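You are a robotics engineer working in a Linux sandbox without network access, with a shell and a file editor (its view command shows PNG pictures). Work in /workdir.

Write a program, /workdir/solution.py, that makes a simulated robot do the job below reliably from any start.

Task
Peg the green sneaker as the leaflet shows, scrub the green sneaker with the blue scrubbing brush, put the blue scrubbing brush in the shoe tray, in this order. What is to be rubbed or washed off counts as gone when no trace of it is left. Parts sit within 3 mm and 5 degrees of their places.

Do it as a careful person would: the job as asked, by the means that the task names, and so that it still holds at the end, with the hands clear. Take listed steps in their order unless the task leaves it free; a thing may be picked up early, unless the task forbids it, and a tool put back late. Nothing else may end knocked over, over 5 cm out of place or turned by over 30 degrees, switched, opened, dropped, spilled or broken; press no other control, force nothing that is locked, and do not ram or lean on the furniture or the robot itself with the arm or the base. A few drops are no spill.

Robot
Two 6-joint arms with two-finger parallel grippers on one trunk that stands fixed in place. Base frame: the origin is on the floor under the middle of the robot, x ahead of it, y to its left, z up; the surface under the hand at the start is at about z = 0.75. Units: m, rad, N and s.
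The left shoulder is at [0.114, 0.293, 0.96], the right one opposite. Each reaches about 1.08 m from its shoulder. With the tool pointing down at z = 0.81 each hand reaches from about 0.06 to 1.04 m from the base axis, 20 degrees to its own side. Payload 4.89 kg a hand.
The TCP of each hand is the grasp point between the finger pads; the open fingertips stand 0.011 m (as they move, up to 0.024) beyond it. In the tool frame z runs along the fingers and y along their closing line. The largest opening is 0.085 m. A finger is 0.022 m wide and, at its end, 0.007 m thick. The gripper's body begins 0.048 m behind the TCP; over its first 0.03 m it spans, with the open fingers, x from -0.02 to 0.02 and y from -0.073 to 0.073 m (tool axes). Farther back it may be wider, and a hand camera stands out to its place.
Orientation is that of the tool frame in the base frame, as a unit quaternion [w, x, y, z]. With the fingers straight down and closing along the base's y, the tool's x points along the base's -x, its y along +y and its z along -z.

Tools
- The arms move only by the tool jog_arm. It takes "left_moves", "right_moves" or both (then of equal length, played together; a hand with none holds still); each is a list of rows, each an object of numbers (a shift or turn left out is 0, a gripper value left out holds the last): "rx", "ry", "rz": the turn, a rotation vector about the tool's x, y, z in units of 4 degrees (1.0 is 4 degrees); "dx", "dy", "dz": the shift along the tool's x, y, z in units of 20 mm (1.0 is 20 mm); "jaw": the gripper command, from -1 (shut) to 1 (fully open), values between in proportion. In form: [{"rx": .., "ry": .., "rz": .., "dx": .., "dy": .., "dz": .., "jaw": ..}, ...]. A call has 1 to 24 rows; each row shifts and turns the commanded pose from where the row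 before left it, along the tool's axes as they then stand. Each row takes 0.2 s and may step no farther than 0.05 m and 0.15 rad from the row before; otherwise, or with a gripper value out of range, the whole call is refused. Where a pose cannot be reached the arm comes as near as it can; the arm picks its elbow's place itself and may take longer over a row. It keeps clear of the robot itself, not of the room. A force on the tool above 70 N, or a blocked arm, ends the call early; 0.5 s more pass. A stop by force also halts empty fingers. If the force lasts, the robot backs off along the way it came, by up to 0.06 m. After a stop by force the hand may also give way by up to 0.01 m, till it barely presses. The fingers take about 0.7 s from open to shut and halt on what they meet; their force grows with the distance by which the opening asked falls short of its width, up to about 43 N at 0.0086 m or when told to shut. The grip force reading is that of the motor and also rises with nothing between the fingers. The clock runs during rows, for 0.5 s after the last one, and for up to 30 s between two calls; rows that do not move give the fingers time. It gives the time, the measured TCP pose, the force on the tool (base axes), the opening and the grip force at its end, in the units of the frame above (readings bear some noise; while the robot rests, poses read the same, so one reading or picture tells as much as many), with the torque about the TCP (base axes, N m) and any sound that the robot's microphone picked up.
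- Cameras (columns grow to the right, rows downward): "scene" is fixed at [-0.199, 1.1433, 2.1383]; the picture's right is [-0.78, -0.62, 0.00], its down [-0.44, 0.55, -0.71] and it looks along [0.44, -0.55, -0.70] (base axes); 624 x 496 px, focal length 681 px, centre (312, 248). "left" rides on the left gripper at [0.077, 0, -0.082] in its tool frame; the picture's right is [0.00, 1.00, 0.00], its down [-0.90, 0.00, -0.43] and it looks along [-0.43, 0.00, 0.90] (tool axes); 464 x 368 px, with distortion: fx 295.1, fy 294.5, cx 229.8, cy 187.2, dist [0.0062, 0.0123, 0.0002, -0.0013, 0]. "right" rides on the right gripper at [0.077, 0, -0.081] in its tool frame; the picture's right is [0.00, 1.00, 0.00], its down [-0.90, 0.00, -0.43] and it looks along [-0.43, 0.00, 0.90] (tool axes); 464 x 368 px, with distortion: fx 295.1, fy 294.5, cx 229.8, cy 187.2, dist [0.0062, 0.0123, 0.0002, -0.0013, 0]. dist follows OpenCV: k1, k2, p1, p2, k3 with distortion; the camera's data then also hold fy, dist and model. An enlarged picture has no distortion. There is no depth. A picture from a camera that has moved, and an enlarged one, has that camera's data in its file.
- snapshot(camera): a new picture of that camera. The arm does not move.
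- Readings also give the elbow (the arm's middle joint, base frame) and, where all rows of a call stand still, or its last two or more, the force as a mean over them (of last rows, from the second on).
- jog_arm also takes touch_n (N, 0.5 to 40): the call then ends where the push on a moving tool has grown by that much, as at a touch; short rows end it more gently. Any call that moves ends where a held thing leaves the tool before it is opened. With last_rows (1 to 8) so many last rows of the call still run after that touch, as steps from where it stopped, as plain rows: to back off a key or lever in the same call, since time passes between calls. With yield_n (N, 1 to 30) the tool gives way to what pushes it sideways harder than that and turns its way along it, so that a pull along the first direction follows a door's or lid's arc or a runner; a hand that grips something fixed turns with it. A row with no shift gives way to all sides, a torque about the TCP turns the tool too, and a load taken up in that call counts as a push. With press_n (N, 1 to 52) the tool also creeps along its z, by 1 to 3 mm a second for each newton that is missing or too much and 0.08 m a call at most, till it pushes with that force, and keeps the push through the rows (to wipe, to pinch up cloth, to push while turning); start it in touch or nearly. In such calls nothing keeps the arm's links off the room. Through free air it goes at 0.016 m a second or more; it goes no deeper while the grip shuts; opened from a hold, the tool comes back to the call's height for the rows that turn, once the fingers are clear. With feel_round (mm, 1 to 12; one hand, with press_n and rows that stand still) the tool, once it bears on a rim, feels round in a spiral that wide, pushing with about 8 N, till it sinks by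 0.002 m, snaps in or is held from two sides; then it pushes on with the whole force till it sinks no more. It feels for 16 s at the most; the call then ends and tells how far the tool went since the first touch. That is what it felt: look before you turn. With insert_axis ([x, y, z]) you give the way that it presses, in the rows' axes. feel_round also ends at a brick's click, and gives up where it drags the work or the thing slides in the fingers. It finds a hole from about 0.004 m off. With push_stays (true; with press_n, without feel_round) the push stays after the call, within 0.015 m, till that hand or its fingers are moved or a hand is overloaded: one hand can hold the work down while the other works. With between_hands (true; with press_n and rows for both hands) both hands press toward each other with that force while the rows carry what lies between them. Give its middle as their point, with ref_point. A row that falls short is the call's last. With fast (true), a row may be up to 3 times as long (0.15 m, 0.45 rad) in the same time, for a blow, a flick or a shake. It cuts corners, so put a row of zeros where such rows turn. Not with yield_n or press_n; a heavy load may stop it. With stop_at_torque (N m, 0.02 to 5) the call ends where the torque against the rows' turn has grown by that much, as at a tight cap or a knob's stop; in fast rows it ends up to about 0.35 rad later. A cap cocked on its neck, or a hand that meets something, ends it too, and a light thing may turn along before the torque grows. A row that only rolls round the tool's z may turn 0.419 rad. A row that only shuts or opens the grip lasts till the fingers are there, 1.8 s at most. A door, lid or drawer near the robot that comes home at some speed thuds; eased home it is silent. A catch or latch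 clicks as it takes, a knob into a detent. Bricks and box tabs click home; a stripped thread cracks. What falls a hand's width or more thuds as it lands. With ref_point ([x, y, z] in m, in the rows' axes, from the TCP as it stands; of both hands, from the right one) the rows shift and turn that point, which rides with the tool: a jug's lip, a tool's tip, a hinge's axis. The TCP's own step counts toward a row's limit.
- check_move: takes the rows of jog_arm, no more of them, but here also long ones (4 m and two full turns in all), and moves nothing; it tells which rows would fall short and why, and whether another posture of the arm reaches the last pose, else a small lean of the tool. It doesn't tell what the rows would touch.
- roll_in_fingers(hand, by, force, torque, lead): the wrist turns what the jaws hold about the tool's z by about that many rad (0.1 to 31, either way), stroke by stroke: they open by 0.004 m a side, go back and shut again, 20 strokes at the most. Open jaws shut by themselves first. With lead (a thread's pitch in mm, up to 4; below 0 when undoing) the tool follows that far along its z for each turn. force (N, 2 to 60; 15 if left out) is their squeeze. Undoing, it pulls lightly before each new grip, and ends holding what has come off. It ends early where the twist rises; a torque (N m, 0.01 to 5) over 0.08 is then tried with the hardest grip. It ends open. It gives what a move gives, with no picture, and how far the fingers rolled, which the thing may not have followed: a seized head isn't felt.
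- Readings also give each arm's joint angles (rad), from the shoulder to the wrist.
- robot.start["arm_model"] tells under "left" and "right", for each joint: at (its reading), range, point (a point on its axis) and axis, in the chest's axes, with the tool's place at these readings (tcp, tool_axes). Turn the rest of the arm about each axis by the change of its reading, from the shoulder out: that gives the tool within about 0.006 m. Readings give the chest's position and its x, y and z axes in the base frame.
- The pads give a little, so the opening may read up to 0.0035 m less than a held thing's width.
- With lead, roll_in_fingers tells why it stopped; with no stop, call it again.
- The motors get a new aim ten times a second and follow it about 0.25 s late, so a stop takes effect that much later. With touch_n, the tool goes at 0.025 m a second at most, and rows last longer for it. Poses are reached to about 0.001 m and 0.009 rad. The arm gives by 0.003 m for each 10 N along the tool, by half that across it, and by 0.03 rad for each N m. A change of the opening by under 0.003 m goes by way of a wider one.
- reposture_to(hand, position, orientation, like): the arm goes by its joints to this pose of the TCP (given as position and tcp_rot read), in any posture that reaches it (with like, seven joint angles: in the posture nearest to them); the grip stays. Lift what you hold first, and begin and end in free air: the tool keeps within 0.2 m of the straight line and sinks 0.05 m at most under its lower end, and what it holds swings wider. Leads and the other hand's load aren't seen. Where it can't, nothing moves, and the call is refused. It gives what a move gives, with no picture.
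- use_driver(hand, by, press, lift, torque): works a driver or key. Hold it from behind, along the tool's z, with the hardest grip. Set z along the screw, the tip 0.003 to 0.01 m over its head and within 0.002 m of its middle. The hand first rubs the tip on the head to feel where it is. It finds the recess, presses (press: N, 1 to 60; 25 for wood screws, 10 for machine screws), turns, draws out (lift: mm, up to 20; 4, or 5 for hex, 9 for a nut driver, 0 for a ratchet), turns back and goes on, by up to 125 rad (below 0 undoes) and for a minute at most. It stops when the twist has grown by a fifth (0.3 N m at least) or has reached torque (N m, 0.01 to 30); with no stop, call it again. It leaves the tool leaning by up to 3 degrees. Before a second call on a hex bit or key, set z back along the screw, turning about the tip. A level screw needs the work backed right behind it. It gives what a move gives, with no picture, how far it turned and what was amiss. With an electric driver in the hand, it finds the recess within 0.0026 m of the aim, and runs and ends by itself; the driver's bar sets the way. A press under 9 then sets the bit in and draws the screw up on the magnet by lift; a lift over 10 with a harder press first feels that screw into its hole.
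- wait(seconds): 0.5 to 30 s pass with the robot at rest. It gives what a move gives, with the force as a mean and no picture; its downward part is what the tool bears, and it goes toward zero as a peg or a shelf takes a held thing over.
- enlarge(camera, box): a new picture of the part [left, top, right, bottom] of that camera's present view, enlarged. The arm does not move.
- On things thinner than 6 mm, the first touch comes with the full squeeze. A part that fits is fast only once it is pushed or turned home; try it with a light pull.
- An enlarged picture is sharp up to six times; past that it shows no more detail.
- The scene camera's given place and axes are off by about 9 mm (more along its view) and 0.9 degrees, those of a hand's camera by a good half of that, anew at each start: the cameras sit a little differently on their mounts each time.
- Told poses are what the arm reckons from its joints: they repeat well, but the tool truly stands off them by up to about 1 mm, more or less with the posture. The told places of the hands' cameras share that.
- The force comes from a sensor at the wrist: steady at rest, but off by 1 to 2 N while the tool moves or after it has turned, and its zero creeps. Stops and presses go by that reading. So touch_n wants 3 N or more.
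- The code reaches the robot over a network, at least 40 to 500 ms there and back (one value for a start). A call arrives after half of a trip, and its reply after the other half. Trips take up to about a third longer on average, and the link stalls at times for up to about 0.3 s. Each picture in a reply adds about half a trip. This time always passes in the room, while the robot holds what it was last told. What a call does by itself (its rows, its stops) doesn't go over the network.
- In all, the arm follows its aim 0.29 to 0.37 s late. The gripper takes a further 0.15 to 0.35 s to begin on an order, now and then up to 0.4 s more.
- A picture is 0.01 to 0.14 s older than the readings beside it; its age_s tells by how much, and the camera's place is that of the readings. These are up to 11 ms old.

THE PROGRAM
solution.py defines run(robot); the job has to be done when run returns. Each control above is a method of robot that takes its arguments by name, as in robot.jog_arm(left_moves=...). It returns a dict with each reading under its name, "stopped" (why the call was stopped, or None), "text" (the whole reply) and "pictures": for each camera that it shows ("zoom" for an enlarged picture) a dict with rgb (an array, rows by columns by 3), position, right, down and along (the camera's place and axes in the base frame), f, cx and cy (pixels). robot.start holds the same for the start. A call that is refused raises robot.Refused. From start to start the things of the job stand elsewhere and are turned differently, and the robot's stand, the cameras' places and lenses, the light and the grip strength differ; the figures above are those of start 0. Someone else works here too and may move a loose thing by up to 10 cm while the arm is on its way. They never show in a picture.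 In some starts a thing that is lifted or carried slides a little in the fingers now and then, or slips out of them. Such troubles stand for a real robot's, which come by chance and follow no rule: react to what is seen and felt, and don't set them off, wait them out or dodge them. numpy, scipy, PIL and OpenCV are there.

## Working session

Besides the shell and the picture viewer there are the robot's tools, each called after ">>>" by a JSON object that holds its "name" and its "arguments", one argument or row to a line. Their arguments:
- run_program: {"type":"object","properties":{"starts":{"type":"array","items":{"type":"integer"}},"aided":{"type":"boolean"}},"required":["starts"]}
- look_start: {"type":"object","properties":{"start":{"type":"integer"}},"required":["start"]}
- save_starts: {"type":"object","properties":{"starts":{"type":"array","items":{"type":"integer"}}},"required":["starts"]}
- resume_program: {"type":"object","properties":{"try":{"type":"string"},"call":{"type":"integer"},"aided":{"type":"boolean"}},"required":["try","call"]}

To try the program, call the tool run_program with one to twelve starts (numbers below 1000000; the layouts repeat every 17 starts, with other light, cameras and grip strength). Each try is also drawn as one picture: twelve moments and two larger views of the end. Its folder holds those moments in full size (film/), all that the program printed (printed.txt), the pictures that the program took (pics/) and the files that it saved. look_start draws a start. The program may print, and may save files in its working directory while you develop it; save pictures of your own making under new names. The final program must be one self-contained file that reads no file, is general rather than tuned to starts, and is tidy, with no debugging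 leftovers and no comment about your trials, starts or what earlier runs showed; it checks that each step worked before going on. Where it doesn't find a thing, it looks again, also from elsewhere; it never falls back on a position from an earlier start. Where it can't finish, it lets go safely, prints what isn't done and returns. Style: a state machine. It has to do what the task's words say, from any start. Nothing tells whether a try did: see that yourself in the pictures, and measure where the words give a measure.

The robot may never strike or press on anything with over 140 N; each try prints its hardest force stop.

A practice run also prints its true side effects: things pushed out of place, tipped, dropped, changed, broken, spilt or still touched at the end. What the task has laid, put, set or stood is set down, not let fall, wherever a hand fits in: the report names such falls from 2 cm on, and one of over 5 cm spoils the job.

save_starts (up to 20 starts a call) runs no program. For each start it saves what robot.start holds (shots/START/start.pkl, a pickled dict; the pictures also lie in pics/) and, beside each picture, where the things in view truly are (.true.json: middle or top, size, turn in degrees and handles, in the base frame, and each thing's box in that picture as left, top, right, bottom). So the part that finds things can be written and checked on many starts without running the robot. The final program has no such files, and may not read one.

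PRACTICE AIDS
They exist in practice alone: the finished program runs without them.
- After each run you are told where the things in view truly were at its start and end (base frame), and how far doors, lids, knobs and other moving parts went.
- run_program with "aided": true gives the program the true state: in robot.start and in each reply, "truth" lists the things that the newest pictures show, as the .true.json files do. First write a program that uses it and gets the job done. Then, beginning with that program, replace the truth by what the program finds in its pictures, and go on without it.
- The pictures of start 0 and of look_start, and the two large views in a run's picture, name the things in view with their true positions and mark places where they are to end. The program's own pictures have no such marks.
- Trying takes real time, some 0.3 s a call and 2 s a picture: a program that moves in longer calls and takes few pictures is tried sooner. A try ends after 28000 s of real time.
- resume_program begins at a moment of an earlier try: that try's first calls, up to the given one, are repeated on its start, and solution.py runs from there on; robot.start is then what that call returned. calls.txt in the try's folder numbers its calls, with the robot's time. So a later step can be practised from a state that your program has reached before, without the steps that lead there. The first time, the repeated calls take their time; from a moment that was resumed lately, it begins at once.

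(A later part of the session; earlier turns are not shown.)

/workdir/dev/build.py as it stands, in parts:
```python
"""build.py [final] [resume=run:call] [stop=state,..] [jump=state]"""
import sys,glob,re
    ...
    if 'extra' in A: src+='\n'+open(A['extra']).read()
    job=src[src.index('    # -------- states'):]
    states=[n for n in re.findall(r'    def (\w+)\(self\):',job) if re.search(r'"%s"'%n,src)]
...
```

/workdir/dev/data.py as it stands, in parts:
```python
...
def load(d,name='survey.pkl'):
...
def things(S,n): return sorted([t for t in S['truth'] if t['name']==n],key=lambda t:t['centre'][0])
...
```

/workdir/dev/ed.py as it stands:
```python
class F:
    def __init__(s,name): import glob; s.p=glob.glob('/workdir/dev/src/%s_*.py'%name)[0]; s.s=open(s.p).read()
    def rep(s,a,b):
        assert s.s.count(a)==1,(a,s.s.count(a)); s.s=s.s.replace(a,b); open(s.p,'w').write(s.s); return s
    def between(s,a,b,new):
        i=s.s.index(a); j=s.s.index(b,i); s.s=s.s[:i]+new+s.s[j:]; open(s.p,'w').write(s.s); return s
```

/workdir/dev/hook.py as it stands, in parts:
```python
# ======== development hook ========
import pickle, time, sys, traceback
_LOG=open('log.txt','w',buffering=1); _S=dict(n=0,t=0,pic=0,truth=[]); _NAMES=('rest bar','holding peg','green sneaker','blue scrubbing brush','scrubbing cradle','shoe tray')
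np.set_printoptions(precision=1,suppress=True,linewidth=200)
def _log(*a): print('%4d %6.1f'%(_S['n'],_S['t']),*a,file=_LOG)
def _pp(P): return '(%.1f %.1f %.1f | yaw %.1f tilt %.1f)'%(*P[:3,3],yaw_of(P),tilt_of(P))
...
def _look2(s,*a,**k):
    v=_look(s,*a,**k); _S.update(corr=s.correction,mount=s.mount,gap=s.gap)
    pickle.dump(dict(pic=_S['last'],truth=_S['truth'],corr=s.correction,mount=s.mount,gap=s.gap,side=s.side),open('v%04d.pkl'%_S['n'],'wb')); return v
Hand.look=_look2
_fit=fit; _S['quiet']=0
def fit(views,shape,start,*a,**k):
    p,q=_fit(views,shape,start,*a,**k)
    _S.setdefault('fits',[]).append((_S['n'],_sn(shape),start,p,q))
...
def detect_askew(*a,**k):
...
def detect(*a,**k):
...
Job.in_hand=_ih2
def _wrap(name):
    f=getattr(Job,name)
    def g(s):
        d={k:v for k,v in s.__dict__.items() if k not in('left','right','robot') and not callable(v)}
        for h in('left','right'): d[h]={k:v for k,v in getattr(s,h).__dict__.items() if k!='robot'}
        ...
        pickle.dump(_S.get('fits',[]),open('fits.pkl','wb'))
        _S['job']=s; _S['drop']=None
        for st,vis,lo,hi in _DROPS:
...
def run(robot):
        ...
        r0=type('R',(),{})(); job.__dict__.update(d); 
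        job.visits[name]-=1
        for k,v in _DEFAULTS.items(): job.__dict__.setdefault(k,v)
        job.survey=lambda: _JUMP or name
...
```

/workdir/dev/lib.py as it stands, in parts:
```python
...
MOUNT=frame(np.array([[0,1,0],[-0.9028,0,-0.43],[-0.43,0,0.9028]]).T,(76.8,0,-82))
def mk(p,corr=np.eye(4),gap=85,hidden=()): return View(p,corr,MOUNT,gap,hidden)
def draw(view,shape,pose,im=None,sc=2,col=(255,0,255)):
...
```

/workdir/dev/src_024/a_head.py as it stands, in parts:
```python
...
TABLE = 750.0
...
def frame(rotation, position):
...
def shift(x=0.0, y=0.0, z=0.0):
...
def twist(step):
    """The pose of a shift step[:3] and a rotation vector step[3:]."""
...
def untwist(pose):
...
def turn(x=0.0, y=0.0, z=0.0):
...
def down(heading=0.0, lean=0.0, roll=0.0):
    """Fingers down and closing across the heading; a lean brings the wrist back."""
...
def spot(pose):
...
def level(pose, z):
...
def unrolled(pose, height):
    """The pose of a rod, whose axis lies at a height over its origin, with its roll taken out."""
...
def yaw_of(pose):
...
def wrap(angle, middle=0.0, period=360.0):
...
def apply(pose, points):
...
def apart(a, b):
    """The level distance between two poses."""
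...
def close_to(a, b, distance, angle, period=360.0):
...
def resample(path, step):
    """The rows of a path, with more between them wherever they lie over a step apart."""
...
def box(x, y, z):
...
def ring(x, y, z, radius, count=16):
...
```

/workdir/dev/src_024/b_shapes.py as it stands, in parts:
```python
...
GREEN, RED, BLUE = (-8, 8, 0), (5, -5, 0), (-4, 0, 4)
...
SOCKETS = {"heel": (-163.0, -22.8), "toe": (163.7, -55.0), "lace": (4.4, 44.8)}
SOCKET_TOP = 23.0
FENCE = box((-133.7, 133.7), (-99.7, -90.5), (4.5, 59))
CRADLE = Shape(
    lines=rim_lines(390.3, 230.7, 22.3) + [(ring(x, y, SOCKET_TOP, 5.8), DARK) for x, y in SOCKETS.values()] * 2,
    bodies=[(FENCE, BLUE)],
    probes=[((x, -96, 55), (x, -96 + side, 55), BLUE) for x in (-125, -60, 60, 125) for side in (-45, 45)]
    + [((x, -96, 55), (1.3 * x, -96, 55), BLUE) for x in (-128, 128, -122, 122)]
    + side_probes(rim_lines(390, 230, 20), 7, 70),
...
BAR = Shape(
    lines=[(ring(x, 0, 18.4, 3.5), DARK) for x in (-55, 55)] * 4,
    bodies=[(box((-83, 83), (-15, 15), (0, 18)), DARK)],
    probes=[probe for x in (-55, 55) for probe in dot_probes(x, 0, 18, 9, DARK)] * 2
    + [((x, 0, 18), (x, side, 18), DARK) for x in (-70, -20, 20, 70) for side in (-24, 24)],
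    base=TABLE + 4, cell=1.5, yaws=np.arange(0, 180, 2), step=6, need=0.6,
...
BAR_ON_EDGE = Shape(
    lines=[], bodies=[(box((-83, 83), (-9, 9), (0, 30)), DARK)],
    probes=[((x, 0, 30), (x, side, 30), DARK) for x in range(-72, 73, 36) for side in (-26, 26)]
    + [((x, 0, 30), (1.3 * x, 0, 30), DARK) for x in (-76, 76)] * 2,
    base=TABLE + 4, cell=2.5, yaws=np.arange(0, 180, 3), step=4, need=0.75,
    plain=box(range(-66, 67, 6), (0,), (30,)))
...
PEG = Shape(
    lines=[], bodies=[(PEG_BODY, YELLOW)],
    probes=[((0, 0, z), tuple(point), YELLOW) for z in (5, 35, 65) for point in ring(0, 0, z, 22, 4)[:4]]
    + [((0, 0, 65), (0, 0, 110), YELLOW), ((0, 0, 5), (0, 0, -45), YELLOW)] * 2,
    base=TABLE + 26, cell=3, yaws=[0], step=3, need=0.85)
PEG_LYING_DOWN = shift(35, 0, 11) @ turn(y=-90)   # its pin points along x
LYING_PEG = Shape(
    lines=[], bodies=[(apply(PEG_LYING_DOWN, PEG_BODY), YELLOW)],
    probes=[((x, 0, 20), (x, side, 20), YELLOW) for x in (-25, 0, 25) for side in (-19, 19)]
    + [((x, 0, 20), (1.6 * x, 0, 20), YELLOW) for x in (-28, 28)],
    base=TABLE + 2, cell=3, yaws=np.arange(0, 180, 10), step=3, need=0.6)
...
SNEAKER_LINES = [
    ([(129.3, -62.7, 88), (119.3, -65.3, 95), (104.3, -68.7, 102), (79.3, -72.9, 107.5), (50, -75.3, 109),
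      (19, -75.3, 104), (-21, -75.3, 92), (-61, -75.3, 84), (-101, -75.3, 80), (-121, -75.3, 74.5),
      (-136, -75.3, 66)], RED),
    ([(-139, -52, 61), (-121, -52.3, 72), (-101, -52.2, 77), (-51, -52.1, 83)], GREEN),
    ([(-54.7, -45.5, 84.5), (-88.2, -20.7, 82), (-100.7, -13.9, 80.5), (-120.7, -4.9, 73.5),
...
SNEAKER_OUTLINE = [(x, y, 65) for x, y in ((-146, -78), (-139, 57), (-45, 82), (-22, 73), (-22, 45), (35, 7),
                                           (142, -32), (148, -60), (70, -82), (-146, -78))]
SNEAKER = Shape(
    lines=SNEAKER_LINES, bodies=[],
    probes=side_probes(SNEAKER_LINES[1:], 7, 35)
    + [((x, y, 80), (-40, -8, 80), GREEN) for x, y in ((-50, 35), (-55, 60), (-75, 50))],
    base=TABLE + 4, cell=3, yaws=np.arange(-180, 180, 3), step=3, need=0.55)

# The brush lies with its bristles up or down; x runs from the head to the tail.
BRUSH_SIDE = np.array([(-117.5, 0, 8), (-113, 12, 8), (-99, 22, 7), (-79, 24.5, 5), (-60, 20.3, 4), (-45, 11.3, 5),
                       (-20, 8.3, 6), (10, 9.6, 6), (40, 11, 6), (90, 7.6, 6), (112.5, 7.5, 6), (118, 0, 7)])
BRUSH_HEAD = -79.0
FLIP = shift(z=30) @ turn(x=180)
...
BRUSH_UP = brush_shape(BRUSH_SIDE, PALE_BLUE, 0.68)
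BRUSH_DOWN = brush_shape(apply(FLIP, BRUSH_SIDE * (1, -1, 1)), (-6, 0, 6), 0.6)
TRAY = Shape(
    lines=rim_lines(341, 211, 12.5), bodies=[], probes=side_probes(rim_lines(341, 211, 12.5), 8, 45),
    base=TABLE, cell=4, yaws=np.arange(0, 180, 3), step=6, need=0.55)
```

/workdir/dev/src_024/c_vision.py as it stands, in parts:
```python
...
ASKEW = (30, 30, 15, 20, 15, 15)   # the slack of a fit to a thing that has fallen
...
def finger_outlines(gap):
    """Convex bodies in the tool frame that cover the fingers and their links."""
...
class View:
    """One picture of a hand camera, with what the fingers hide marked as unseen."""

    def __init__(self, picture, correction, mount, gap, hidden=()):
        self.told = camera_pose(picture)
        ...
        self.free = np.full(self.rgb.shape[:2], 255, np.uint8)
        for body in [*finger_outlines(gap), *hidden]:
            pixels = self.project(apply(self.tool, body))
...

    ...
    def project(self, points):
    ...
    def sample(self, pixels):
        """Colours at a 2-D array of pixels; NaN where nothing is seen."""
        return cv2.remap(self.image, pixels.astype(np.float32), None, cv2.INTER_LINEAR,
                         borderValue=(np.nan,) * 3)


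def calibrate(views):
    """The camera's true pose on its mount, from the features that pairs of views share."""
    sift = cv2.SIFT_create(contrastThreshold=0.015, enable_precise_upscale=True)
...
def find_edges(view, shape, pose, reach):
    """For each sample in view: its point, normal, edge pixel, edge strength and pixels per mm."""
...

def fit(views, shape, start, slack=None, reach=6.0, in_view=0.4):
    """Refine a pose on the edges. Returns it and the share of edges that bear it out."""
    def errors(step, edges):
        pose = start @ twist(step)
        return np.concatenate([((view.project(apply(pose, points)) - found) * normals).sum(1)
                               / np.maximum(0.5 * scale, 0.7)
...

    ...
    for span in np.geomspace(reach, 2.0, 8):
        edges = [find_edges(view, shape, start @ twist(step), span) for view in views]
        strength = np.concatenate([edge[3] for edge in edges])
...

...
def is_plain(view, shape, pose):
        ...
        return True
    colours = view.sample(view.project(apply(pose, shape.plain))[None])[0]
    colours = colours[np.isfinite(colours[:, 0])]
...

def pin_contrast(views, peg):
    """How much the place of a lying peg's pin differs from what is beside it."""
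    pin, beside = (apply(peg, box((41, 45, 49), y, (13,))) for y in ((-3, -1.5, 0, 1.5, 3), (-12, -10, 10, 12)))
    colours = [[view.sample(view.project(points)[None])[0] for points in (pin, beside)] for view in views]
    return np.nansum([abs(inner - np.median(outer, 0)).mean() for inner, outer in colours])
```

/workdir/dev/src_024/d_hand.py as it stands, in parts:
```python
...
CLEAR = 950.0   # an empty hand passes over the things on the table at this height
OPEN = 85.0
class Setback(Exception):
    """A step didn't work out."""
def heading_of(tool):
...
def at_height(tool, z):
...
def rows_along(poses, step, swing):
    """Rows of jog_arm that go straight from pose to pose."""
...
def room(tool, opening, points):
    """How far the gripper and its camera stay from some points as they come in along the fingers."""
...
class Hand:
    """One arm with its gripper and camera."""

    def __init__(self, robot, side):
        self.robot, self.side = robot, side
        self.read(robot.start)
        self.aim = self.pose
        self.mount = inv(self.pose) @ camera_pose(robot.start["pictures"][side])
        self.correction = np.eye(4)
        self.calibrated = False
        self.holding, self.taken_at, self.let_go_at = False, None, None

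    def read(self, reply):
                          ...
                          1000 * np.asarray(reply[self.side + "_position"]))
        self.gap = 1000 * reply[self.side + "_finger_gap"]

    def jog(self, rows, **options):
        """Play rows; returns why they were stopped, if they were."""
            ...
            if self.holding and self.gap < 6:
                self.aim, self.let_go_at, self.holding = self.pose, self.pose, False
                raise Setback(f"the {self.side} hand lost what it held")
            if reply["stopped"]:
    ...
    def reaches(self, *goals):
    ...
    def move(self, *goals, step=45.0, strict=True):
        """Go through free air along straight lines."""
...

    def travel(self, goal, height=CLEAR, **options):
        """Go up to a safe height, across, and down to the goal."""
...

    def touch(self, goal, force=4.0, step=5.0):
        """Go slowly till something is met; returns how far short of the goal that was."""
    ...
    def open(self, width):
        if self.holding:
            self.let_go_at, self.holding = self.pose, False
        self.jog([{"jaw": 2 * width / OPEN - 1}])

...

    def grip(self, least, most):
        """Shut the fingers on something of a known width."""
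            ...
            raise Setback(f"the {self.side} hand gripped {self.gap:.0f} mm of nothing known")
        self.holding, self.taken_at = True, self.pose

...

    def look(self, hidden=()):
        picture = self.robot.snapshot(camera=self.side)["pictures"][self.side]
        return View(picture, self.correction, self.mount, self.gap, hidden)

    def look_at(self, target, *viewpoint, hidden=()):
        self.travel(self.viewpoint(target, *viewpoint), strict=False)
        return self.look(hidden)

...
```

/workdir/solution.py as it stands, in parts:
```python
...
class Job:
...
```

```bash
cd /workdir/dev && python - <<'E'
exec(open('/workdir/dev/ed.py').read())
b=F('b')
b.rep('''
# The brush lies with its bristles''','''# Lines over its green panels, clear of the scuffs, on which suds show; and one that they don't reach.
PANELS = {
    "forefoot": [(29, -36, 102), (60, -41, 104), (90, -40, 100), (26, -47, 102), (55, -48, 105), (80, -46, 103),
                 (105, -42, 97), (126, -36, 86), (126, -30, 84), (119, -25, 86), (70, -24, 98), (38, -19, 98)],
    "heel": [(-54, -48, 84), (-100, -48, 78), (-120, -48, 73), (-134, -47, 65), (-115, -41, 75), (-76, -41, 83),
             (-92, -31, 81), (-120, -30, 74), (-135, -30, 65), (-134, -21, 66), (-105, -23, 79)],
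    "collar": [(-104, 16, 78), (-118, 16, 73), (-128, 17, 65), (-127, 31, 66), (-112, 43, 77), (-84, 42, 86),
               (-84, 36, 86), (-112, 36, 77), (-122, 28, 71), (-115, 20, 75), (-82, 23, 84)]}
BARE_GREEN = [(-74, 32, 86), (-58, 50, 89)]

# The brush lies with its bristles''')
c=F('c')
c.rep('''def fit(views, shape, start, slack=None, reach=6.0, in_view=0.4):
    """Refine a pose on the edges. Returns it and the share of edges that bear it out."""
    def errors(step, edges):
        pose = start @ twist(step)
''','''def fit(views, shape, start, slack=None, reach=6.0, in_view=0.4, pivot=shift()):
    """Refine a pose on the edges. Returns it and the share of edges that bear it out."""
    def moved(step):
        return start @ pivot @ twist(step) @ inv(pivot)

    def errors(step, edges):
        pose = moved(step)
''').rep("find_edges(view, shape, start @ twist(step), span)","find_edges(view, shape, moved(step), span)").rep("""    pose = start @ twist(step)
    total""","""    pose = moved(step)
    total""")
c.rep('''                         borderValue=(np.nan,) * 3)
''','''                         borderValue=(np.nan,) * 3)

    def colours(self, pose, points):
        return self.sample(self.project(apply(pose, points))[None])[0]
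''').rep("view.sample(view.project(apply(pose, shape.plain))[None])[0]","view.colours(pose, shape.plain)")
c.between("def pin_contrast","\n\n\n",'''def pin_contrast(views, peg):
    """How much the place of a lying peg's pin differs from what is beside it."""
    pin, beside = (box((41, 45, 49), y, (13,)) for y in ((-3, -1.5, 0, 1.5, 3), (-12, -10, 10, 12)))
    return np.nansum([abs(view.colours(peg, pin) - np.median(view.colours(peg, beside), 0)).mean()
                      for view in views])


def bristles_up(views, brush):
    """Whether the brush's head shows white rather than the blue of its handle."""
    head, handle = (np.nanmedian([view.colours(brush, box(x, (-3, 0, 3), (12,))) @ BLUE for view in views])
                    for x in (range(-95, -62, 4), range(-20, 60, 10)))
    return head < 0.6 * handle


def suds_left(views, sneaker):
    """For each panel, how much paler than bare green it is at its worst; a glint shows in one view only."""
    def paleness(line):
        colours = np.array([view.colours(sneaker, resample(line, 1)) for view in views])
        pale = np.fmin.reduce((colours[..., 0] + colours[..., 2]) / (2 * colours[..., 1]))
        return np.convolve(np.nan_to_num(pale, nan=1.0), np.full(5, 0.2), "valid")

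    return {name: paleness(line).max() - np.median(paleness(BARE_GREEN)) for name, line in PANELS.items()}''')
d=F('d')
d.rep('''    def __init__(self, robot, side):
        self.robot, self.side = robot, side
''','''    def __init__(self, robot, side, home):
        self.robot, self.side, self.home = robot, side, home
''')
d.between("    def travel(self","    def touch(self",'''    def way_to(self, goal, height=CLEAR):
        """The way up to a safe height, across, and down to a goal, turning within the wrist's range."""
        start, end = (at_height(pose, max(pose[2, 3], height)) for pose in (self.aim, goal))
        way = [start] if self.aim[2, 3] < height - 3 else []
        swing = heading_of(end) - heading_of(start)
        if abs(swing) > 150:
            way.append(shift(*(end - start)[:3, 3] / 2) @ spot(start) @ turn(z=swing / 2) @ inv(spot(start)) @ start)
        return way + ([end, goal] if goal[2, 3] < height - 3 else [goal])

    def travel(self, goal, height=CLEAR, **options):
        self.move(*self.way_to(goal, height), **options)

    def park(self):
        self.travel(self.home, strict=False)

''')
d.rep('''    def grip(self, least, most):''','''    def set_down(self, goal, height=CLEAR):
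        """Carry what the hand holds to a place, lower it till it stands, and let go."""
        self.travel(shift(z=30) @ goal, height, step=25, strict=False)
        self.touch(shift(z=-10) @ goal, 3.5, 4)
        self.release(min(self.gap + 14, OPEN))

    def grip(self, least, most):''')
E
cat > src/e_job.py <<'E'
# ---------------------------------------------------------------- the job

# Where on the table to look first.
TRAY_AREA, CRADLE_AREA = shift(650, 420, 800), shift(610, 70, 760)
RACK_AREA, BRUSH_AREA = shift(820, 170, 770), shift(570, -420, 760)
SHOULDER = shift(114, 293, 960)
LEFT_HOME, RIGHT_HOME = shift(520, 330, 1080) @ down(), shift(480, -400, 1080) @ down()

# Viewpoints: place, distance, heading, lean, roll.
LEFT_TOUR = [(TRAY_AREA, 460, 0, -5), (TRAY_AREA, 300, 70, 10), (TRAY_AREA, 290, 0, 22),
             (TRAY_AREA, 300, -70, 10), (RACK_AREA, 300, -80, 0, 12), (RACK_AREA, 300, 0, 15),
             (shift(700, 200, 760), 500, 0, -5)]
RIGHT_TOUR = [(BRUSH_AREA, 480, 0, 0), (BRUSH_AREA, 330, 60, 10), (BRUSH_AREA, 310, 0, 22),
              (BRUSH_AREA, 350, -60, 10), (BRUSH_AREA, 400, 0, -10)]
# Further looks for a thing that isn't seen: shift in x and y, distance as a multiple, heading, lean.
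SWEEP = [(0, 0, 1, 0, -5), (-60, 0, 1.2, -30, 0), (0, -130, 1, 0, 0), (0, 130, 1, 0, 0),
         (100, 0, 1, 0, 8), (-130, 0, 1, 0, -10)]

# The leaflet's places in the cradle's frame.
BAR_PLACES = [shift(x, 0, 4) @ turn(z=90) for x in (51, -100)]
SNEAKER_PLACE = shift(0, -2.8, 22)
PEG_PLACES = {name: shift(x, y, SOCKET_TOP) for name, (x, y) in SOCKETS.items()}
SCRUB_DRIFT = np.array([-0.6, -0.8])           # scrubbing shifts the sneaker toward the heel and the fence
BAR_REST = shift(-45, 10, 4) @ turn(z=90)      # where a bar can lie between the pins
BRUSH_REST = shift(330, -60)                   # where both hands reach the brush, beyond the cradle's end
# The way round the sneaker to each socket: a point to pass, the side from which to come, and the
# turn that keeps the wrist and the camera on that side.
PEG_ROUTES = {"heel": ((-185, 130), (-9, 0), 0), "toe": ((180, 65), (9, 0), 180), "lace": ((45, 125), (5, 8), 220)}

# The tool's pose in the frame of the thing that it holds.
BAR_GRIP = shift(z=25) @ down()
SNEAKER_GRIP = shift(71, -44, 65) @ turn(x=2) @ down(-4)
HANDLE_GRIP = shift(10, 0, 25) @ down(180)
HEAD_GRIP = shift(BRUSH_HEAD, 0, 42) @ down(180)
HANDOVER = shift(530, -330, 1040) @ turn(x=110) @ down()

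# A lane is a row of stations of the brush on the sneaker: x, y, height, lean toward the toe and
# toward the laces, and how far the head's middle lies heelward of the station. The brush goes to and
# fro by the stroke (along its handle, across it). Strokes toward the toe would swing the sneaker on
# the bars, so over the forefoot the brush is only pulled, toward the heel.
Lane = namedtuple("Lane", "stations stroke", defaults=[None])
FOREFOOT_LANES = [
    Lane([(119, -40, 93, 28, 3, -14), (119, -40, 93, 28, 3, 8), (105, -40, 99, 19, 3, 8), (85, -42, 104, 8, 2, 8),
          (60, -42, 108, 0, 1, 8), (35, -42, 106, -7, 1, 8), (5, -42, 101, -13, 0, 8)]),
    Lane([(119, -35, 91, 28, 11, -14), (119, -35, 91, 28, 11, 8), (95, -31, 98, 12, 14, 8), (60, -28, 101, 2, 14, 8),
          (25, -22, 100, -5, 12, 8), (0, -12, 95, -5, 10, 8)])]
LANES = {
    "forefoot": FOREFOOT_LANES * 4,
    "heel": [Lane([(5, -42, 101, -13, 0, 0), (-55, -42, 89, -7, 0, 0), (-100, -42, 83, -10, 0, 0)], (0, 10)),
             Lane([(-5, -10, 94, -5, 10, 0), (-30, -8, 91, -5, 6, 0), (-70, -12, 88, -7, 2, 0)], (0, 10)),
             Lane([(-35, -42, 93, -9, 0, 0), (-100, -42, 83, -10, 0, 0), (-115, -42, 79, -17, 0, -3),
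                   (-128, -42, 74, -28, 0, -8), (-132, -42, 71, -33, 0, -8)], (15, 0))],
    "collar": [Lane([(-85, 30, 86, -8, 0, 0), (-105, 30, 80, -19, 0, 0), (-120, 30, 74, -32, 0, -2),
                     (-127, 29, 68, -40, 0, -4)], (15, 0))]}
SCRUB_FORCE = 3.0
SUDS = 0.11   # a panel this much paler than bare green isn't clean

STEPS = ["pegging the sneaker", "scrubbing the sneaker", "putting the brush in the tray"]
# Where to go on after a setback that leaves the hands empty; other states are simply tried again.
EMPTY_HANDED = {
    "take_bar": "check_bars", "set_bar": "check_bars", "retrieve_bar": "check_bars",
    "check_sneaker": "retrieve_sneaker", "take_sneaker": "check_sneaker", "lay_sneaker": "retrieve_sneaker",
    "take_peg": "check_pegs", "set_peg": "check_pegs", "retrieve_peg": "check_pegs", "stand_peg": "retrieve_peg",
    **dict.fromkeys(["take_brush", "hand_over", "scrub", "inspect", "stow", "check_tray"], "retrieve_brush")}
MOST_VISITS, MOST_SETBACKS = 12, 5   # of one state


def peg_grip(height, lean):
    """The grip whose fingertips lie on a peg's axis, at a height over its shoulder."""
    return shift(z=height) @ down(0, lean) @ shift(z=-24)


def facing(tool):
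    """Of a grip and its half turn, the one that keeps the wrist near the middle of its range."""
    return tool if -135 < heading_of(tool) < 45 else tool @ turn(z=180)


class Job:
    """The state machine. Each state does one step, checks it and names the next state."""

    def __init__(self, robot):
        self.left, self.right = Hand(robot, "left", LEFT_HOME), Hand(robot, "right", RIGHT_HOME)
        self.troubles = (Setback, robot.Refused)
        # The last known poses of the things.
        self.cradle, self.sneaker, self.tray = CRADLE_AREA, TRAY_AREA, TRAY_AREA
        self.bar, self.peg, self.brush = RACK_AREA, RACK_AREA, BRUSH_AREA
        self.rack = RACK_AREA                # where the last peg was taken from
        self.grip = None                     # the tool's pose in the frame of what it holds
        self.filled, self.place = [], None   # the places done and the one in work
        self.taken = 0                       # how many of the places should be done by now
        self.allowance = np.zeros(2)         # for the sneaker's shift as it is set down
        self.lanes = sum(LANES.values(), [])
        self.undone = list(STEPS)
        self.visits, self.setbacks = Counter(), Counter()

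    # -------- finding and seating

    def find(self, hand, shape, near, distance, span=150, wanted=lambda pose: True, count=5):
        """Look, from one viewpoint after another, for things of a shape. Returns them and the view."""
        for x, y, farther, heading, lean in SWEEP:
            target = shift(x, y) @ near
            view = hand.look_at(target, distance * farther, heading, lean)
            found = [pose for pose in detect(view, shape, target, span, count) if wanted(pose)]
            if found:
                return found, view
        raise Setback("what was looked for wasn't seen")

    def find_fallen(self, hand, shapes, near, distance):
        """Look from two sides for a thing that may lie askew. Returns its shape, its pose and the views."""
        for x, y, farther, heading, lean in SWEEP:
            target = shift(x, y) @ at_height(near, TABLE + 20)
            view = hand.look_at(target, distance * farther, heading, lean)
            roughs = [rough for rough in detect_askew(view, shapes, target, 150) if self.is_loose(rough[1])]
            if roughs:
                views = [view, hand.look_at(roughs[0][1], distance, heading - 75, 15)]
                fits = [(shape, *fit(views, shape, pose, ASKEW, 12)) for shape, pose in roughs[:8]]
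                fits = [(share - apart(pose, near) / 400, shape, pose) for shape, pose, share in fits
                        if share >= shape.need and self.is_loose(pose) and abs(pose[2, 0]) < 0.75
                        and pose[2, 3] > TABLE - (24 if shape is BRUSH_DOWN else 6)]
                if fits:
                    return *max(fits, key=lambda entry: entry[0])[1:], views
        raise Setback("what has fallen wasn't seen")

    def find_cradle(self):
        (self.cradle, *_), view = self.find(self.left, CRADLE, self.cradle, 350)
        return view

    def find_tray(self):
        (self.tray, *_), view = self.find(self.left, TRAY, at_height(self.tray, 760), 400)
        return view

    def is_loose(self, pose):
        return all(apart(pose, self.cradle @ place) > 12 for place in self.filled)

    def roomiest(self, state, grips, opening):
        """Of some grips in the order of their merit, one with room in the cradle; at each try another."""
        pins = np.concatenate([apply(place, box((-55, 55), (0,), (12,))) for place in BAR_PLACES])
        lines = [line for line, _ in CRADLE.lines[:4]] + [FENCE[[3, 7]], *pins[:, None]]
        lines += [ring(x, y, SOCKET_TOP, 11) for x, y in SOCKETS.values()]
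        if close_to(self.sneaker, self.cradle, 20, 20):
            lines += [apply(SNEAKER_PLACE, line) for line in [SNEAKER_OUTLINE, *(line for line, _ in SNEAKER_LINES)]]
        points = apply(self.cradle, np.concatenate([resample(line, 5) for line in lines]))
        ranked = sorted(grips, key=lambda grip: -min(room(grip, opening, points), 5))
        return ranked[self.setbacks[state] % 3]

    def hover_over(self, hand, shape, pose, grip_for, height, opening):
        """Bring the open hand over a thing and see it there once more. Returns its pose."""
        hand.open(opening)
        hand.travel(shift(z=height) @ grip_for(pose))
        seen, share = fit([hand.look()], shape, pose)
        if share < shape.need or not close_to(seen, pose, 8, 10):
            raise Setback("the thing is no longer where it was seen")
        return seen

    def in_hand(self, shape, slack, slides=(0,), sinks=(0,), in_view=0.3):
        """See how the thing lies in the left hand's fingers, in which it may have slid or swung."""
        view, best, most = self.left.look(), None, 0.0
        for pitch in (0, -8, 8, -16, 16, -24, 24):
            for slide, sink in itertools.product(slides, sinks):
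                start = view.tool @ turn(y=pitch) @ inv(self.grip) @ shift(slide, 0, -sink)
                pose, share = fit([view], shape, start, slack, 5.0, in_view, spot(self.grip))
                if share > most + 0.03:
                    best, most = pose, share
            if most > 0.75:
                break
        if most < 0.45:
            raise Setback("what the hand holds isn't seen in it")
        self.grip = inv(best) @ view.tool
        return best

    def seat(self, goal, depth):
        """Lower a part, which goes on by a depth, and push it home."""
        hand = self.left
        above = shift(z=depth + 9) @ goal
        downward = {"insert_axis": (-goal[2, :3]).tolist()}
        hand.move(above, step=10)
        hand.touch(shift(z=-8) @ goal, 5)
        if depth / 2 < hand.pose[2, 3] - goal[2, 3] < depth + 6:
            hand.press([{}] * 4, 12, feel_round=4, **downward)
        if hand.pose[2, 3] - goal[2, 3] > depth / 2:
            hand.move(above, step=10)
            raise Setback("the part doesn't go home")
        hand.press([{}] * 6, 12, **downward)

    # -------- states: the bars

    def survey(self):
        self.right.park()
        self.left.calibrate(LEFT_TOUR)
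        self.find_cradle()
        self.left.correct_height(self.cradle[2, 3] - TABLE)
        return "check_bars"

    def check_bars(self):
        view = self.find_cradle()
        self.filled, self.place = [], None
        for place in BAR_PLACES[::-1]:
            pose, share = fit([view], BAR, self.cradle @ place)
            if share >= BAR.need and close_to(pose, self.cradle @ place, 2.5, 2):
                self.filled.append(place)
            else:
                self.place = place
        if self.place is None:
            self.filled, self.taken = [], 0
            return "check_sneaker"
        return "retrieve_bar" if len(self.filled) < self.taken else "take_bar"

    def take_bar(self):
        """Grip a bar by its middle; one that lies too near the pegs for that is first drawn out."""
        hand = self.left
        bars, view = self.find(hand, BAR, self.bar, 320, wanted=self.is_loose)
        bar = min(bars, key=lambda pose: pose[0, 3])
        pegs = [(inv(bar) @ peg)[:2, 3] for peg in detect(view, PEG, bar, 130, 6)]
        beside = sorted((peg for peg in pegs if abs(peg[0]) < 100 and abs(peg[1]) < 72), key=norm)
        offset = np.eye(4)
        if beside:
            along, away = beside[0][0], -np.sign(beside[0][1])
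            offset = shift(along - np.copysign(32.5, along), 2.5 * away, 11)
        bar = self.hover_over(hand, BAR, bar, lambda pose: facing(pose @ offset @ BAR_GRIP), 75, 40)
        bar = level(bar, BAR.base)
        hand.take(facing(bar @ offset @ BAR_GRIP), 40, 26, 33, short=2.5)
        self.grip, self.taken, self.bar = inv(bar) @ hand.aim, len(self.filled) + 1, RACK_AREA
        if beside:
            hand.move(bar @ shift(0, 40 * away, 4) @ self.grip, step=8)
            hand.touch(shift(z=-5) @ hand.aim)
            hand.release(44)
            self.taken = len(self.filled)
            return "take_bar"
        self.grip = BAR_GRIP
        hand.move(shift(z=20) @ hand.aim, step=10)
        return "set_bar"

    def set_bar(self):
        hand, place = self.left, self.cradle @ self.place
        hand.travel(place @ shift(4, 0, 43) @ self.grip, 822, step=30)
        self.in_hand(BAR, (10, 1, 4, 1, 6, 1), (0, -8, 8), (0, 6))
        self.seat(place @ self.grip, 12)
        hand.release(44)
        return "check_bars"

    def retrieve_bar(self):
        """Lay a fallen bar on the cradle's floor, and tip it over if it lies on its edge."""
        hand, rest = self.left, self.cradle @ BAR_REST
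        shape, bar, _ = self.find_fallen(hand, (BAR, BAR_ON_EDGE), hand.let_go_at, 330)
        bar = facing(unrolled(bar, 9 if shape is BAR else 15) @ down()) @ inv(down())
        grip = self.roomiest("retrieve_bar", [bar @ shift(x) @ BAR_GRIP for x in (0, -22, 22, -44, 44)], 46)
        hand.open(46)
        hand.travel(shift(z=60) @ grip)
        hand.take(grip, 35, 15, 37, short=8)
        self.grip, on_edge = inv(bar) @ hand.aim, hand.gap < 24
        hand.set_down(rest @ self.grip, 860)
        if on_edge:
            hand.open(44)
            hand.move(at_height(hand.aim, TABLE + 50), step=10)
            hand.touch(hand.aim @ shift(y=-34), 10)
            hand.move(shift(z=30) @ hand.aim, step=15)
        self.bar, self.taken = rest, len(self.filled)
        return "take_bar"

    # -------- states: the sneaker

    def check_sneaker(self):
        """See whether the sneaker lies on the bars as the leaflet shows."""
        on_bars, scrubbed = apart(self.sneaker, self.cradle) < 60, not self.lanes
        shape = SNEAKER._replace(base=TABLE + 22) if on_bars else SNEAKER
        (self.sneaker, *_), view = self.find(self.left, shape, at_height(self.sneaker, 830), 320, 180)
        if on_bars:
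            self.cradle = next(iter(detect(view, CRADLE, self.cradle, 120)), self.cradle)
        place = self.cradle @ SNEAKER_PLACE
        aim = place if scrubbed else place @ shift(*-SCRUB_DRIFT)
        if close_to(self.sneaker, aim, 2.7 if scrubbed else min(1 + 0.3 * self.visits["lay_sneaker"], 2.2), 1.5):
            return "check_pegs"
        if apart(self.sneaker, aim) < 6 and not scrubbed:
            self.allowance -= 0.6 * (inv(aim) @ self.sneaker)[:2, 3]
        return "take_sneaker"

    def retrieve_sneaker(self):
        self.filled = []
        _, self.sneaker, _ = self.find_fallen(self.left, (SNEAKER,), self.sneaker, 400)
        return "take_sneaker"

    def take_sneaker(self):
        """Grip the forefoot, the only part that fits between the fingers."""
        hand = self.left
        seen = self.hover_over(hand, SNEAKER, self.sneaker, lambda pose: pose @ SNEAKER_GRIP, 110, OPEN)
        if apart(seen, self.sneaker) > 4:
            self.sneaker = seen
        hand.take(self.sneaker @ SNEAKER_GRIP, 60, 62, 80, short=8)
        self.grip = inv(self.sneaker) @ hand.aim
        return "lay_sneaker"

    def lay_sneaker(self):
        """Swing the sneaker in line with the cradle, bring it in clear of the fence, and set it down."""
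        hand, place = self.left, self.cradle @ SNEAKER_PLACE @ shift(*self.allowance - SCRUB_DRIFT)
        way = [shift(z=16) @ self.sneaker]
        if not close_to(self.sneaker, place, 10, 5):
            way += [level(self.sneaker, TABLE + 85), place @ shift(0, 12, 60), place @ shift(0, 4, 20)]
        if not close_to(self.sneaker, place, 80, 30):
            way.insert(2, place @ shift(-150, 14, 66))
        for self.sneaker in way:
            hand.move(self.sneaker @ self.grip, step=22 if self.sneaker[2, 3] > TABLE + 60 else 9)
            self.in_hand(SNEAKER, (1.5, 3, 3, 4, 12, 4), in_view=0.07)
        self.sneaker = place
        hand.move(place @ shift(z=10) @ self.grip, step=8)
        if hand.touch(shift(z=-8) @ place @ self.grip, 7) > 16:
            raise Setback("the sneaker met something over the bars")
        hand.release(OPEN, 60)
        return "check_sneaker"

    # -------- states: the pegs

    def check_pegs(self):
        view = self.left.look_at(self.cradle @ shift(z=60), 330, -10, 15)
        self.filled, self.place = [], None
        for name, place in reversed(PEG_PLACES.items()):
            pose, share = fit([view], PEG, self.cradle @ place, (5, 5, 5, 2, 2, 0.01), in_view=0.2)
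            if share >= 0.35 and norm((pose - self.cradle @ place)[:3, 3]) < 4:
                self.filled.append(place)
            else:
                self.place = name
        if self.place is not None:
            return "retrieve_peg" if len(self.filled) < self.taken else "take_peg"
        self.mark_done(STEPS[0])
        return "take_brush" if STEPS[2] in self.undone else "done"

    def take_peg(self):
        hand = self.left
        pegs, _ = self.find(hand, PEG, RACK_AREA @ shift(50), 330, 180, wanted=self.is_loose, count=6)
        peg = max(pegs, key=lambda pose: apart(pose, SHOULDER))
        heading = turn(z=np.degrees(np.arctan2(*(peg - SHOULDER)[1::-1, 3])))
        for lean in (8, 14, 20, 26):
            self.grip = peg_grip(46 if self.place == "lace" else 34, lean)
            if hand.reaches(*(shift(15, 0, z) @ spot(peg) @ heading @ self.grip for z in (55, 0))):
                break

        def grip_for(pose):
            return shift(*pose[:2, 3], PEG.base) @ heading @ self.grip

        hand.take(grip_for(self.hover_over(hand, PEG, peg, grip_for, 68, 36)), 42, 18, 25)
        self.rack, self.taken = hand.aim @ inv(self.grip), len(self.filled) + 1
        hand.move(shift(z=26) @ hand.aim, step=8)
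        hand.move(shift(-50, 0, 22) @ hand.aim, step=25)
        return "set_peg"

    def set_peg(self):
        """Carry the peg low, round the sneaker, to its socket."""
        hand, (by, aside, side) = self.left, PEG_ROUTES[self.place]
        place = self.cradle @ PEG_PLACES[self.place] @ turn(z=side)
        beside = self.cradle @ shift(*aside, 48) @ inv(self.cradle) @ place
        if apart(hand.aim, place) > 40:
            passing = spot(self.cradle @ shift(*by, SOCKET_TOP + 48)) @ turn(z=yaw_of(self.rack))
            hand.move(passing @ self.grip, step=30)
        hand.move(beside @ self.grip, step=30)
        self.peg_in_hand()
        hand.move(beside @ self.grip, step=10)
        self.seat(place @ self.grip, 18.5)
        if apart(self.peg_in_hand(), place) > 5:
            hand.move(shift(z=40) @ hand.aim, step=8)
            self.find_cradle()
            raise Setback("the peg is beside its socket")
        hand.release(30, 75)
        return "check_pegs"

    def retrieve_peg(self):
        """Lay a fallen peg in the tray, with its pin away from the robot."""
        hand = self.left
        self.find_tray()
        rest = shift(*self.tray[:2, 3], TABLE + 4)
        _, peg, views = self.find_fallen(hand, (LYING_PEG,), hand.let_go_at, 300)
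        peg = unrolled(peg, 11)
        peg = max(peg, peg @ turn(z=180), key=lambda pose: pin_contrast(views, pose))
        if close_to(peg, rest, 50, 12):
            self.peg = level(peg, TABLE + 4)
            return "stand_peg"
        grips = [facing(peg @ shift(x, 0, 26.5) @ down()) for x in (0, -14, 14, -26, 26)]
        grips += [grip @ turn(z=180) for grip in grips if abs(heading_of(grip @ turn(z=180))) < 145]
        grip = self.roomiest("retrieve_peg", grips, 36)
        hand.open(36)
        hand.travel(shift(z=70) @ grip)
        hand.take(grip, 35, 18, 25, short=6)
        hand.set_down(rest @ inv(peg) @ hand.aim, 935)
        return "retrieve_peg"

    def stand_peg(self):
        """Grip the lying peg aslant; half a turn of the wrist stands it up, to go back into the rack."""
        hand, self.grip = self.left, peg_grip(32, 45)

        def grip_for(pose):
            return level(pose, TABLE + 4) @ PEG_LYING_DOWN @ turn(z=180) @ self.grip

        hand.take(grip_for(self.hover_over(hand, LYING_PEG, self.peg, grip_for, 60, 40)), 25, 18, 25)
        hand.move(shift(z=90) @ hand.aim, step=15)
        hand.move(hand.aim @ turn(z=90), hand.aim @ turn(z=180), step=30)
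        hand.travel(shift(-45, 0, 48) @ self.rack @ self.grip, 890, step=25)
        self.peg_in_hand()
        self.seat(self.rack @ self.grip, 18.5)
        hand.open(34)
        hand.move(hand.aim @ shift(z=-50), step=15)
        self.taken = len(self.filled)
        return "take_peg"

    def peg_in_hand(self):
        return self.in_hand(PEG, (1.5, 0.7, 12, 0.7, 1.5, 0.01), sinks=(0, 8, 16))

    # -------- states: the brush

    def take_brush(self):
        """The right hand takes the brush, which lies with its bristles up, by the handle."""
        hand = self.right
        self.find_tray()
        if not hand.calibrated:
            hand.calibrate(RIGHT_TOUR)
        (brush, *_), _ = self.find(hand, BRUSH_UP, self.brush, 360, 200)
        brush = self.hover_over(hand, BRUSH_UP, brush, lambda pose: level(pose, TABLE) @ HANDLE_GRIP, 110, 45)
        self.brush = level(brush, TABLE)
        hand.take(self.brush @ HANDLE_GRIP, 35, 14, 27)
        return "hand_over"

    def hand_over(self):
        """The right hand turns the brush over and the left takes it by the head."""
        left, right = self.left, self.right
        if right.aim[2, 3] < 1000:
            right.move(shift(z=40) @ right.aim, step=15)
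            right.travel(spot(HANDOVER) @ down(), 1000, step=30)
        right.move(HANDOVER, step=35)
        brush = right.aim @ inv(HANDLE_GRIP) @ FLIP
        left.open(70)
        left.move(shift(600, 0, 1100) @ down(), brush @ HEAD_GRIP @ shift(z=-100))
        view = left.look()
        starts = [brush @ shift(10, 0, 24) @ turn(y=pitch) @ shift(slide - 10, 0, -24)
                  for slide in (0, -12, 12) for pitch in (0, -12, 12)]
        brush, share = max((fit([view], BRUSH_DOWN, start, (10, 3, 2, 3, 6, 2)) for start in starts),
                           key=lambda entry: entry[1])
        if share < 0.5:
            raise Setback("the brush isn't seen in the right hand")
        left.move(brush @ HEAD_GRIP @ shift(z=-30), step=20)
        if left.touch(brush @ HEAD_GRIP, 4) > 5:
            raise Setback("the fingers met something before the brush")
        left.grip(42, 52)
        self.grip, left.put_back_at = HEAD_GRIP, self.place_in_tray() @ HEAD_GRIP
        right.open(50)
        right.move(right.aim @ shift(z=-70), step=25)
        left.move(shift(600, -50, 1030) @ down(), step=30)
        right.park()
        return "scrub"

    def retrieve_brush(self):
        """Take up a fallen brush; if the hand that needs it can't reach it, lay it where both can."""
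        self.right.park()
        self.left.park()
        finder = self.left if self.brush[1, 3] > self.cradle[1, 3] - 200 else self.right
        shape, brush, views = self.find_fallen(finder, (BRUSH_UP, BRUSH_DOWN), self.brush, 380)
        self.brush = brush = brush @ shift(z=18) if shape is BRUSH_DOWN else brush
        up = bristles_up(views, brush)
        hand, grip = (self.right, brush @ HANDLE_GRIP) if up else (self.left, brush @ shift(z=-18) @ HEAD_GRIP)
        if hand is not finder:
            finder.park()
        if not hand.reaches(*hand.way_to(grip)):
            self.brush = self.cradle @ BRUSH_REST @ shift(z=0 if up else 18)
            grip = facing(brush @ HANDLE_GRIP)
            finder.open(45)
            finder.travel(shift(z=80) @ grip)
            finder.take(grip, 35, 14, 27, short=8)
            finder.set_down(self.brush @ inv(brush) @ finder.aim)
            return "retrieve_brush"
        hand.open(45 if up else 70)
        hand.travel(shift(z=80) @ grip)
        hand.take(grip, 35, *((14, 27) if up else (42, 52)), short=8)
        if up:
            return "hand_over"
        self.grip, hand.put_back_at = HEAD_GRIP, self.place_in_tray() @ HEAD_GRIP
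        return "scrub" if STEPS[1] in self.undone else "stow"

    def scrub(self):
        hand = self.left
        while self.lanes:
            stations, stroke = self.lanes[0]
            hand.travel(self.on_sneaker(stations[0], lift=25), 935, step=35)
            self.brush_in_hand()
            hand.move(self.on_sneaker(stations[0], lift=9), step=15)
            if hand.touch(self.on_sneaker(stations[0], lift=-14), 3, 3) < 1:
                raise Setback("the bristles met nothing")
            if stroke:
                stops = [stations[0]] * 4 + list(resample(stations, 3)) + [stations[-1]] * 4
                poses = [self.on_sneaker(stop, np.multiply(stroke, way))
                         for stop, way in zip(stops, itertools.cycle((0, 1, 0, -1)))]
            else:
                poses = [self.on_sneaker(stop) for stop in [stations[0], *resample(stations, 13)]]
            stopped = hand.press(rows_along(poses, 45, 8), SCRUB_FORCE)
            hand.move(hand.aim @ shift(z=-25), step=20)
            if stopped:
                raise Setback(stopped)
            self.lanes.pop(0)
        return "inspect"

    def inspect(self):
        """Look at both ends of the sneaker, past the brush's handle, for what is left of the suds."""
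        hand, heading = self.left, yaw_of(self.sneaker) + 90
        views = []
        for (x, aside), roll in itertools.product(((-85, -75), (75, 75)), (-18, 15)):
            hand.travel(hand.viewpoint(self.sneaker @ shift(x, -10, 85), 240, heading, -8, roll) @ shift(y=aside))
            views.append(hand.look())
        sneaker, share = fit(views, SNEAKER, self.sneaker, in_view=0.2)
        if share < SNEAKER.need:
            raise Setback("the sneaker is no longer where it was")
        self.sneaker = sneaker
        self.lanes = [lane for name, pale in suds_left(views, sneaker).items() if pale > SUDS for lane in LANES[name]]
        if not self.lanes:
            self.mark_done(STEPS[1])
        elif self.visits["inspect"] > 3:
            self.lanes = []
        return "scrub" if self.lanes else "stow"

    def stow(self):
        """Lay the brush in the middle of the tray."""
        hand, place = self.left, self.place_in_tray()
        hand.travel(shift(z=50) @ place @ self.grip, step=30)
        self.brush_in_hand()
        hand.set_down(place @ self.grip, 0)
        return "check_tray"

    def check_tray(self):
        view, place = self.find_tray(), self.place_in_tray()
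        brush = next(iter(detect(view, BRUSH_DOWN, place, 100)), None)
        if brush is None or not close_to(brush, place, 35, 20):
            raise Setback("the brush isn't seen in the tray")
        self.mark_done(STEPS[2])
        return "check_sneaker"

    def on_sneaker(self, station, stroke=(0, 0), lift=0.0):
        """The tool's pose that puts the bristles on a station. The brush is let settle by a few degrees."""
        x, y, z, toeward, laceward, off = station
        head = level(self.sneaker, TABLE + 22) @ shift(x, y, z) @ turn(y=toeward) @ turn(x=-laceward) @ turn(z=-90)
        settled = turn(y=-np.clip(untwist(inv(HEAD_GRIP) @ self.grip)[4], -8, 8))
        return head @ shift(stroke[0] - BRUSH_HEAD, -stroke[1] - off, lift) @ self.grip @ settled

    def brush_in_hand(self):
        return self.in_hand(BRUSH_DOWN, (8, 1, 3, 2, 6, 3), (0, -8, 8, -16, 16), (0, 6))

    def place_in_tray(self):
        return shift(*self.tray[:2, 3], TABLE + 4) @ turn(z=wrap(yaw_of(self.tray), 180, 180))

    # -------- running

    def mark_done(self, step):
        self.undone = [other for other in self.undone if other != step]

    def put_back(self):
        """Set down whatever the hands hold where it is safe."""
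        for hand in (self.right, self.left):
            if hand.holding:
                with contextlib.suppress(*self.troubles):
                    hand.set_down(hand.put_back_at)
                self.taken = len(self.filled)

    def recover(self, state):
        """After a setback: try again with what is held, then put it back; lift empty hands clear."""
        for hand in (self.right, self.left):
            with contextlib.suppress(*self.troubles):
                hand.jog([{}])
        if state.startswith(("take", "retrieve", "stand")) or self.setbacks[state] % 2 == 0:
            self.put_back()
        if self.left.holding or self.right.holding:
            return "scrub" if state == "hand_over" and self.left.holding else state
        for hand in (self.right, self.left):
            if hand.pose[2, 3] < CLEAR:
                with contextlib.suppress(*self.troubles):
                    hand.move(shift(z=40) @ hand.aim, step=15)
        following = EMPTY_HANDED.get(state, state)
        if following == "retrieve_brush" and state != "take_brush":
            self.brush = max((self.left, self.right), key=lambda hand: hand.let_go_time).let_go_at
        return following

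    def run(self):
        state = "survey"
        while state != "done" and self.visits[state] < MOST_VISITS and self.setbacks[state] < MOST_SETBACKS:
            self.visits[state] += 1
            try:
                state = getattr(self, state)()
            except self.troubles as trouble:
                print(f"Setback in {state}: {trouble}")
                self.setbacks[state] += 1
                state = self.recover(state)
        self.put_back()
        for hand in (self.right, self.left):
            with contextlib.suppress(*self.troubles):
                hand.park()
        if state != "done" and not self.undone:
            self.undone = STEPS[:1]
        print("Not done: " + "; ".join(self.undone) if self.undone else "The job is done.")


def run(robot):
    Job(robot).run()
E
python - <<'E'
exec(open('/workdir/dev/ed.py').read())
d=F('d')
d.rep("self.holding, self.taken_at, self.let_go_at = False, None, None","self.holding, self.put_back_at = False, None\n        self.let_go_at, self.let_go_time = self.pose, -1.0")
d.rep('''        self.gap = 1000 * reply[self.side + "_finger_gap"]
''','''        self.gap, self.time = 1000 * reply[self.side + "_finger_gap"], reply["t"]

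    def note_empty(self):
        self.holding, self.let_go_at, self.let_go_time = False, self.pose, self.time
''')
d.rep('''                self.aim, self.let_go_at, self.holding = self.pose, self.pose, False
''','''                self.aim = self.pose
                self.note_empty()
''').rep('''            self.let_go_at, self.holding = self.pose, False
''','''            self.note_empty()
''').rep("self.holding, self.taken_at = True, self.pose","self.holding, self.put_back_at = True, self.pose")
d.rep('''    def look(self, hidden=()):''','''    def look(self):''').rep("self.mount, self.gap, hidden)","self.mount, self.gap)").rep("*viewpoint, hidden=()):","*viewpoint):").rep("return self.look(hidden)","return self.look()")
F('c').rep("mount, gap, hidden=()):","mount, gap):").rep("for body in [*finger_outlines(gap), *hidden]:","for body in finger_outlines(gap):")
s=open('build.py').read().replace("'    # -------- states'","'    # -------- states'"); open('build.py','w').write(s)
s=open('lib.py').read().replace("gap=85,hidden=()): return View(p,corr,MOUNT,gap,hidden)","gap=85): return View(p,corr,MOUNT,gap)"); open('lib.py','w').write(s)
h=open('hook.py').read()
h=h.replace("if k not in('left','right','robot') and not callable(v)}","if k not in('left','right','robot','troubles') and not callable(v)}")
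h=h.replace("        job.visits[name]-=1\n","        job.visits[name]-=1; job.troubles=(Setback,r.Refused)\n")
h=h.replace("def _wrap(name):","""_sl=suds_left
def suds_left(views,sn):
    r=_sl(views,sn); _log('     SUDS',{k:round(float(v),3) for k,v in r.items()},_pp(sn),'in cradle',untwist(inv(_S['job'].cradle)@sn)); return r
_bu=bristles_up
def bristles_up(*a):
    r=_bu(*a); _log('     bristles_up',r); return r
def _wrap(name):""")
h=h.replace("""gap=s.gap,side=s.side),open('v%04d.pkl'%_S['n'],'wb')); return v""","""gap=s.gap,side=s.side),open('v%04d.pkl'%_S['n'],'wb'))
    if _S.get('state')=='inspect' and _ZOOM:
        sn=_S['job'].sneaker; x=min((-85,75),key=lambda x:apart(sn@shift(x),s.pose)); u,w=v.project(apply(sn,(x*1.15,-12,85)))
        s.robot.enlarge(camera='left',box=[int(k) for k in (max(u-90,0),max(w-72,0),min(u+90,464),min(w+72,368))])
    return v""")
h=h.replace("_S['job']=s; _S['drop']=None","_S['job']=s; _S['drop']=None; _S['state']=name")
h=h.replace("import pickle, time, sys, traceback","import pickle, time, sys, traceback\n_ZOOM=True")
open('hook.py','w').write(h)
E
python build.py && python -c "
import pickle;s=pickle.load(open('/workdir/shots/0/start.pkl','rb'));print(s['t'])"; awk 'length>120' src/*.py | head
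```

```text
['survey', 'check_bars', 'take_bar', 'set_bar', 'retrieve_bar', 'check_sneaker', 'retrieve_sneaker', 'take_sneaker', 'lay_sneaker', 'check_pegs', 'take_peg', 'set_peg', 'retrieve_peg', 'stand_peg', 'take_brush', 'hand_over', 'retrieve_brush', 'scrub', 'inspect', 'stow', 'check_tray']
1368 lines
0.0
```

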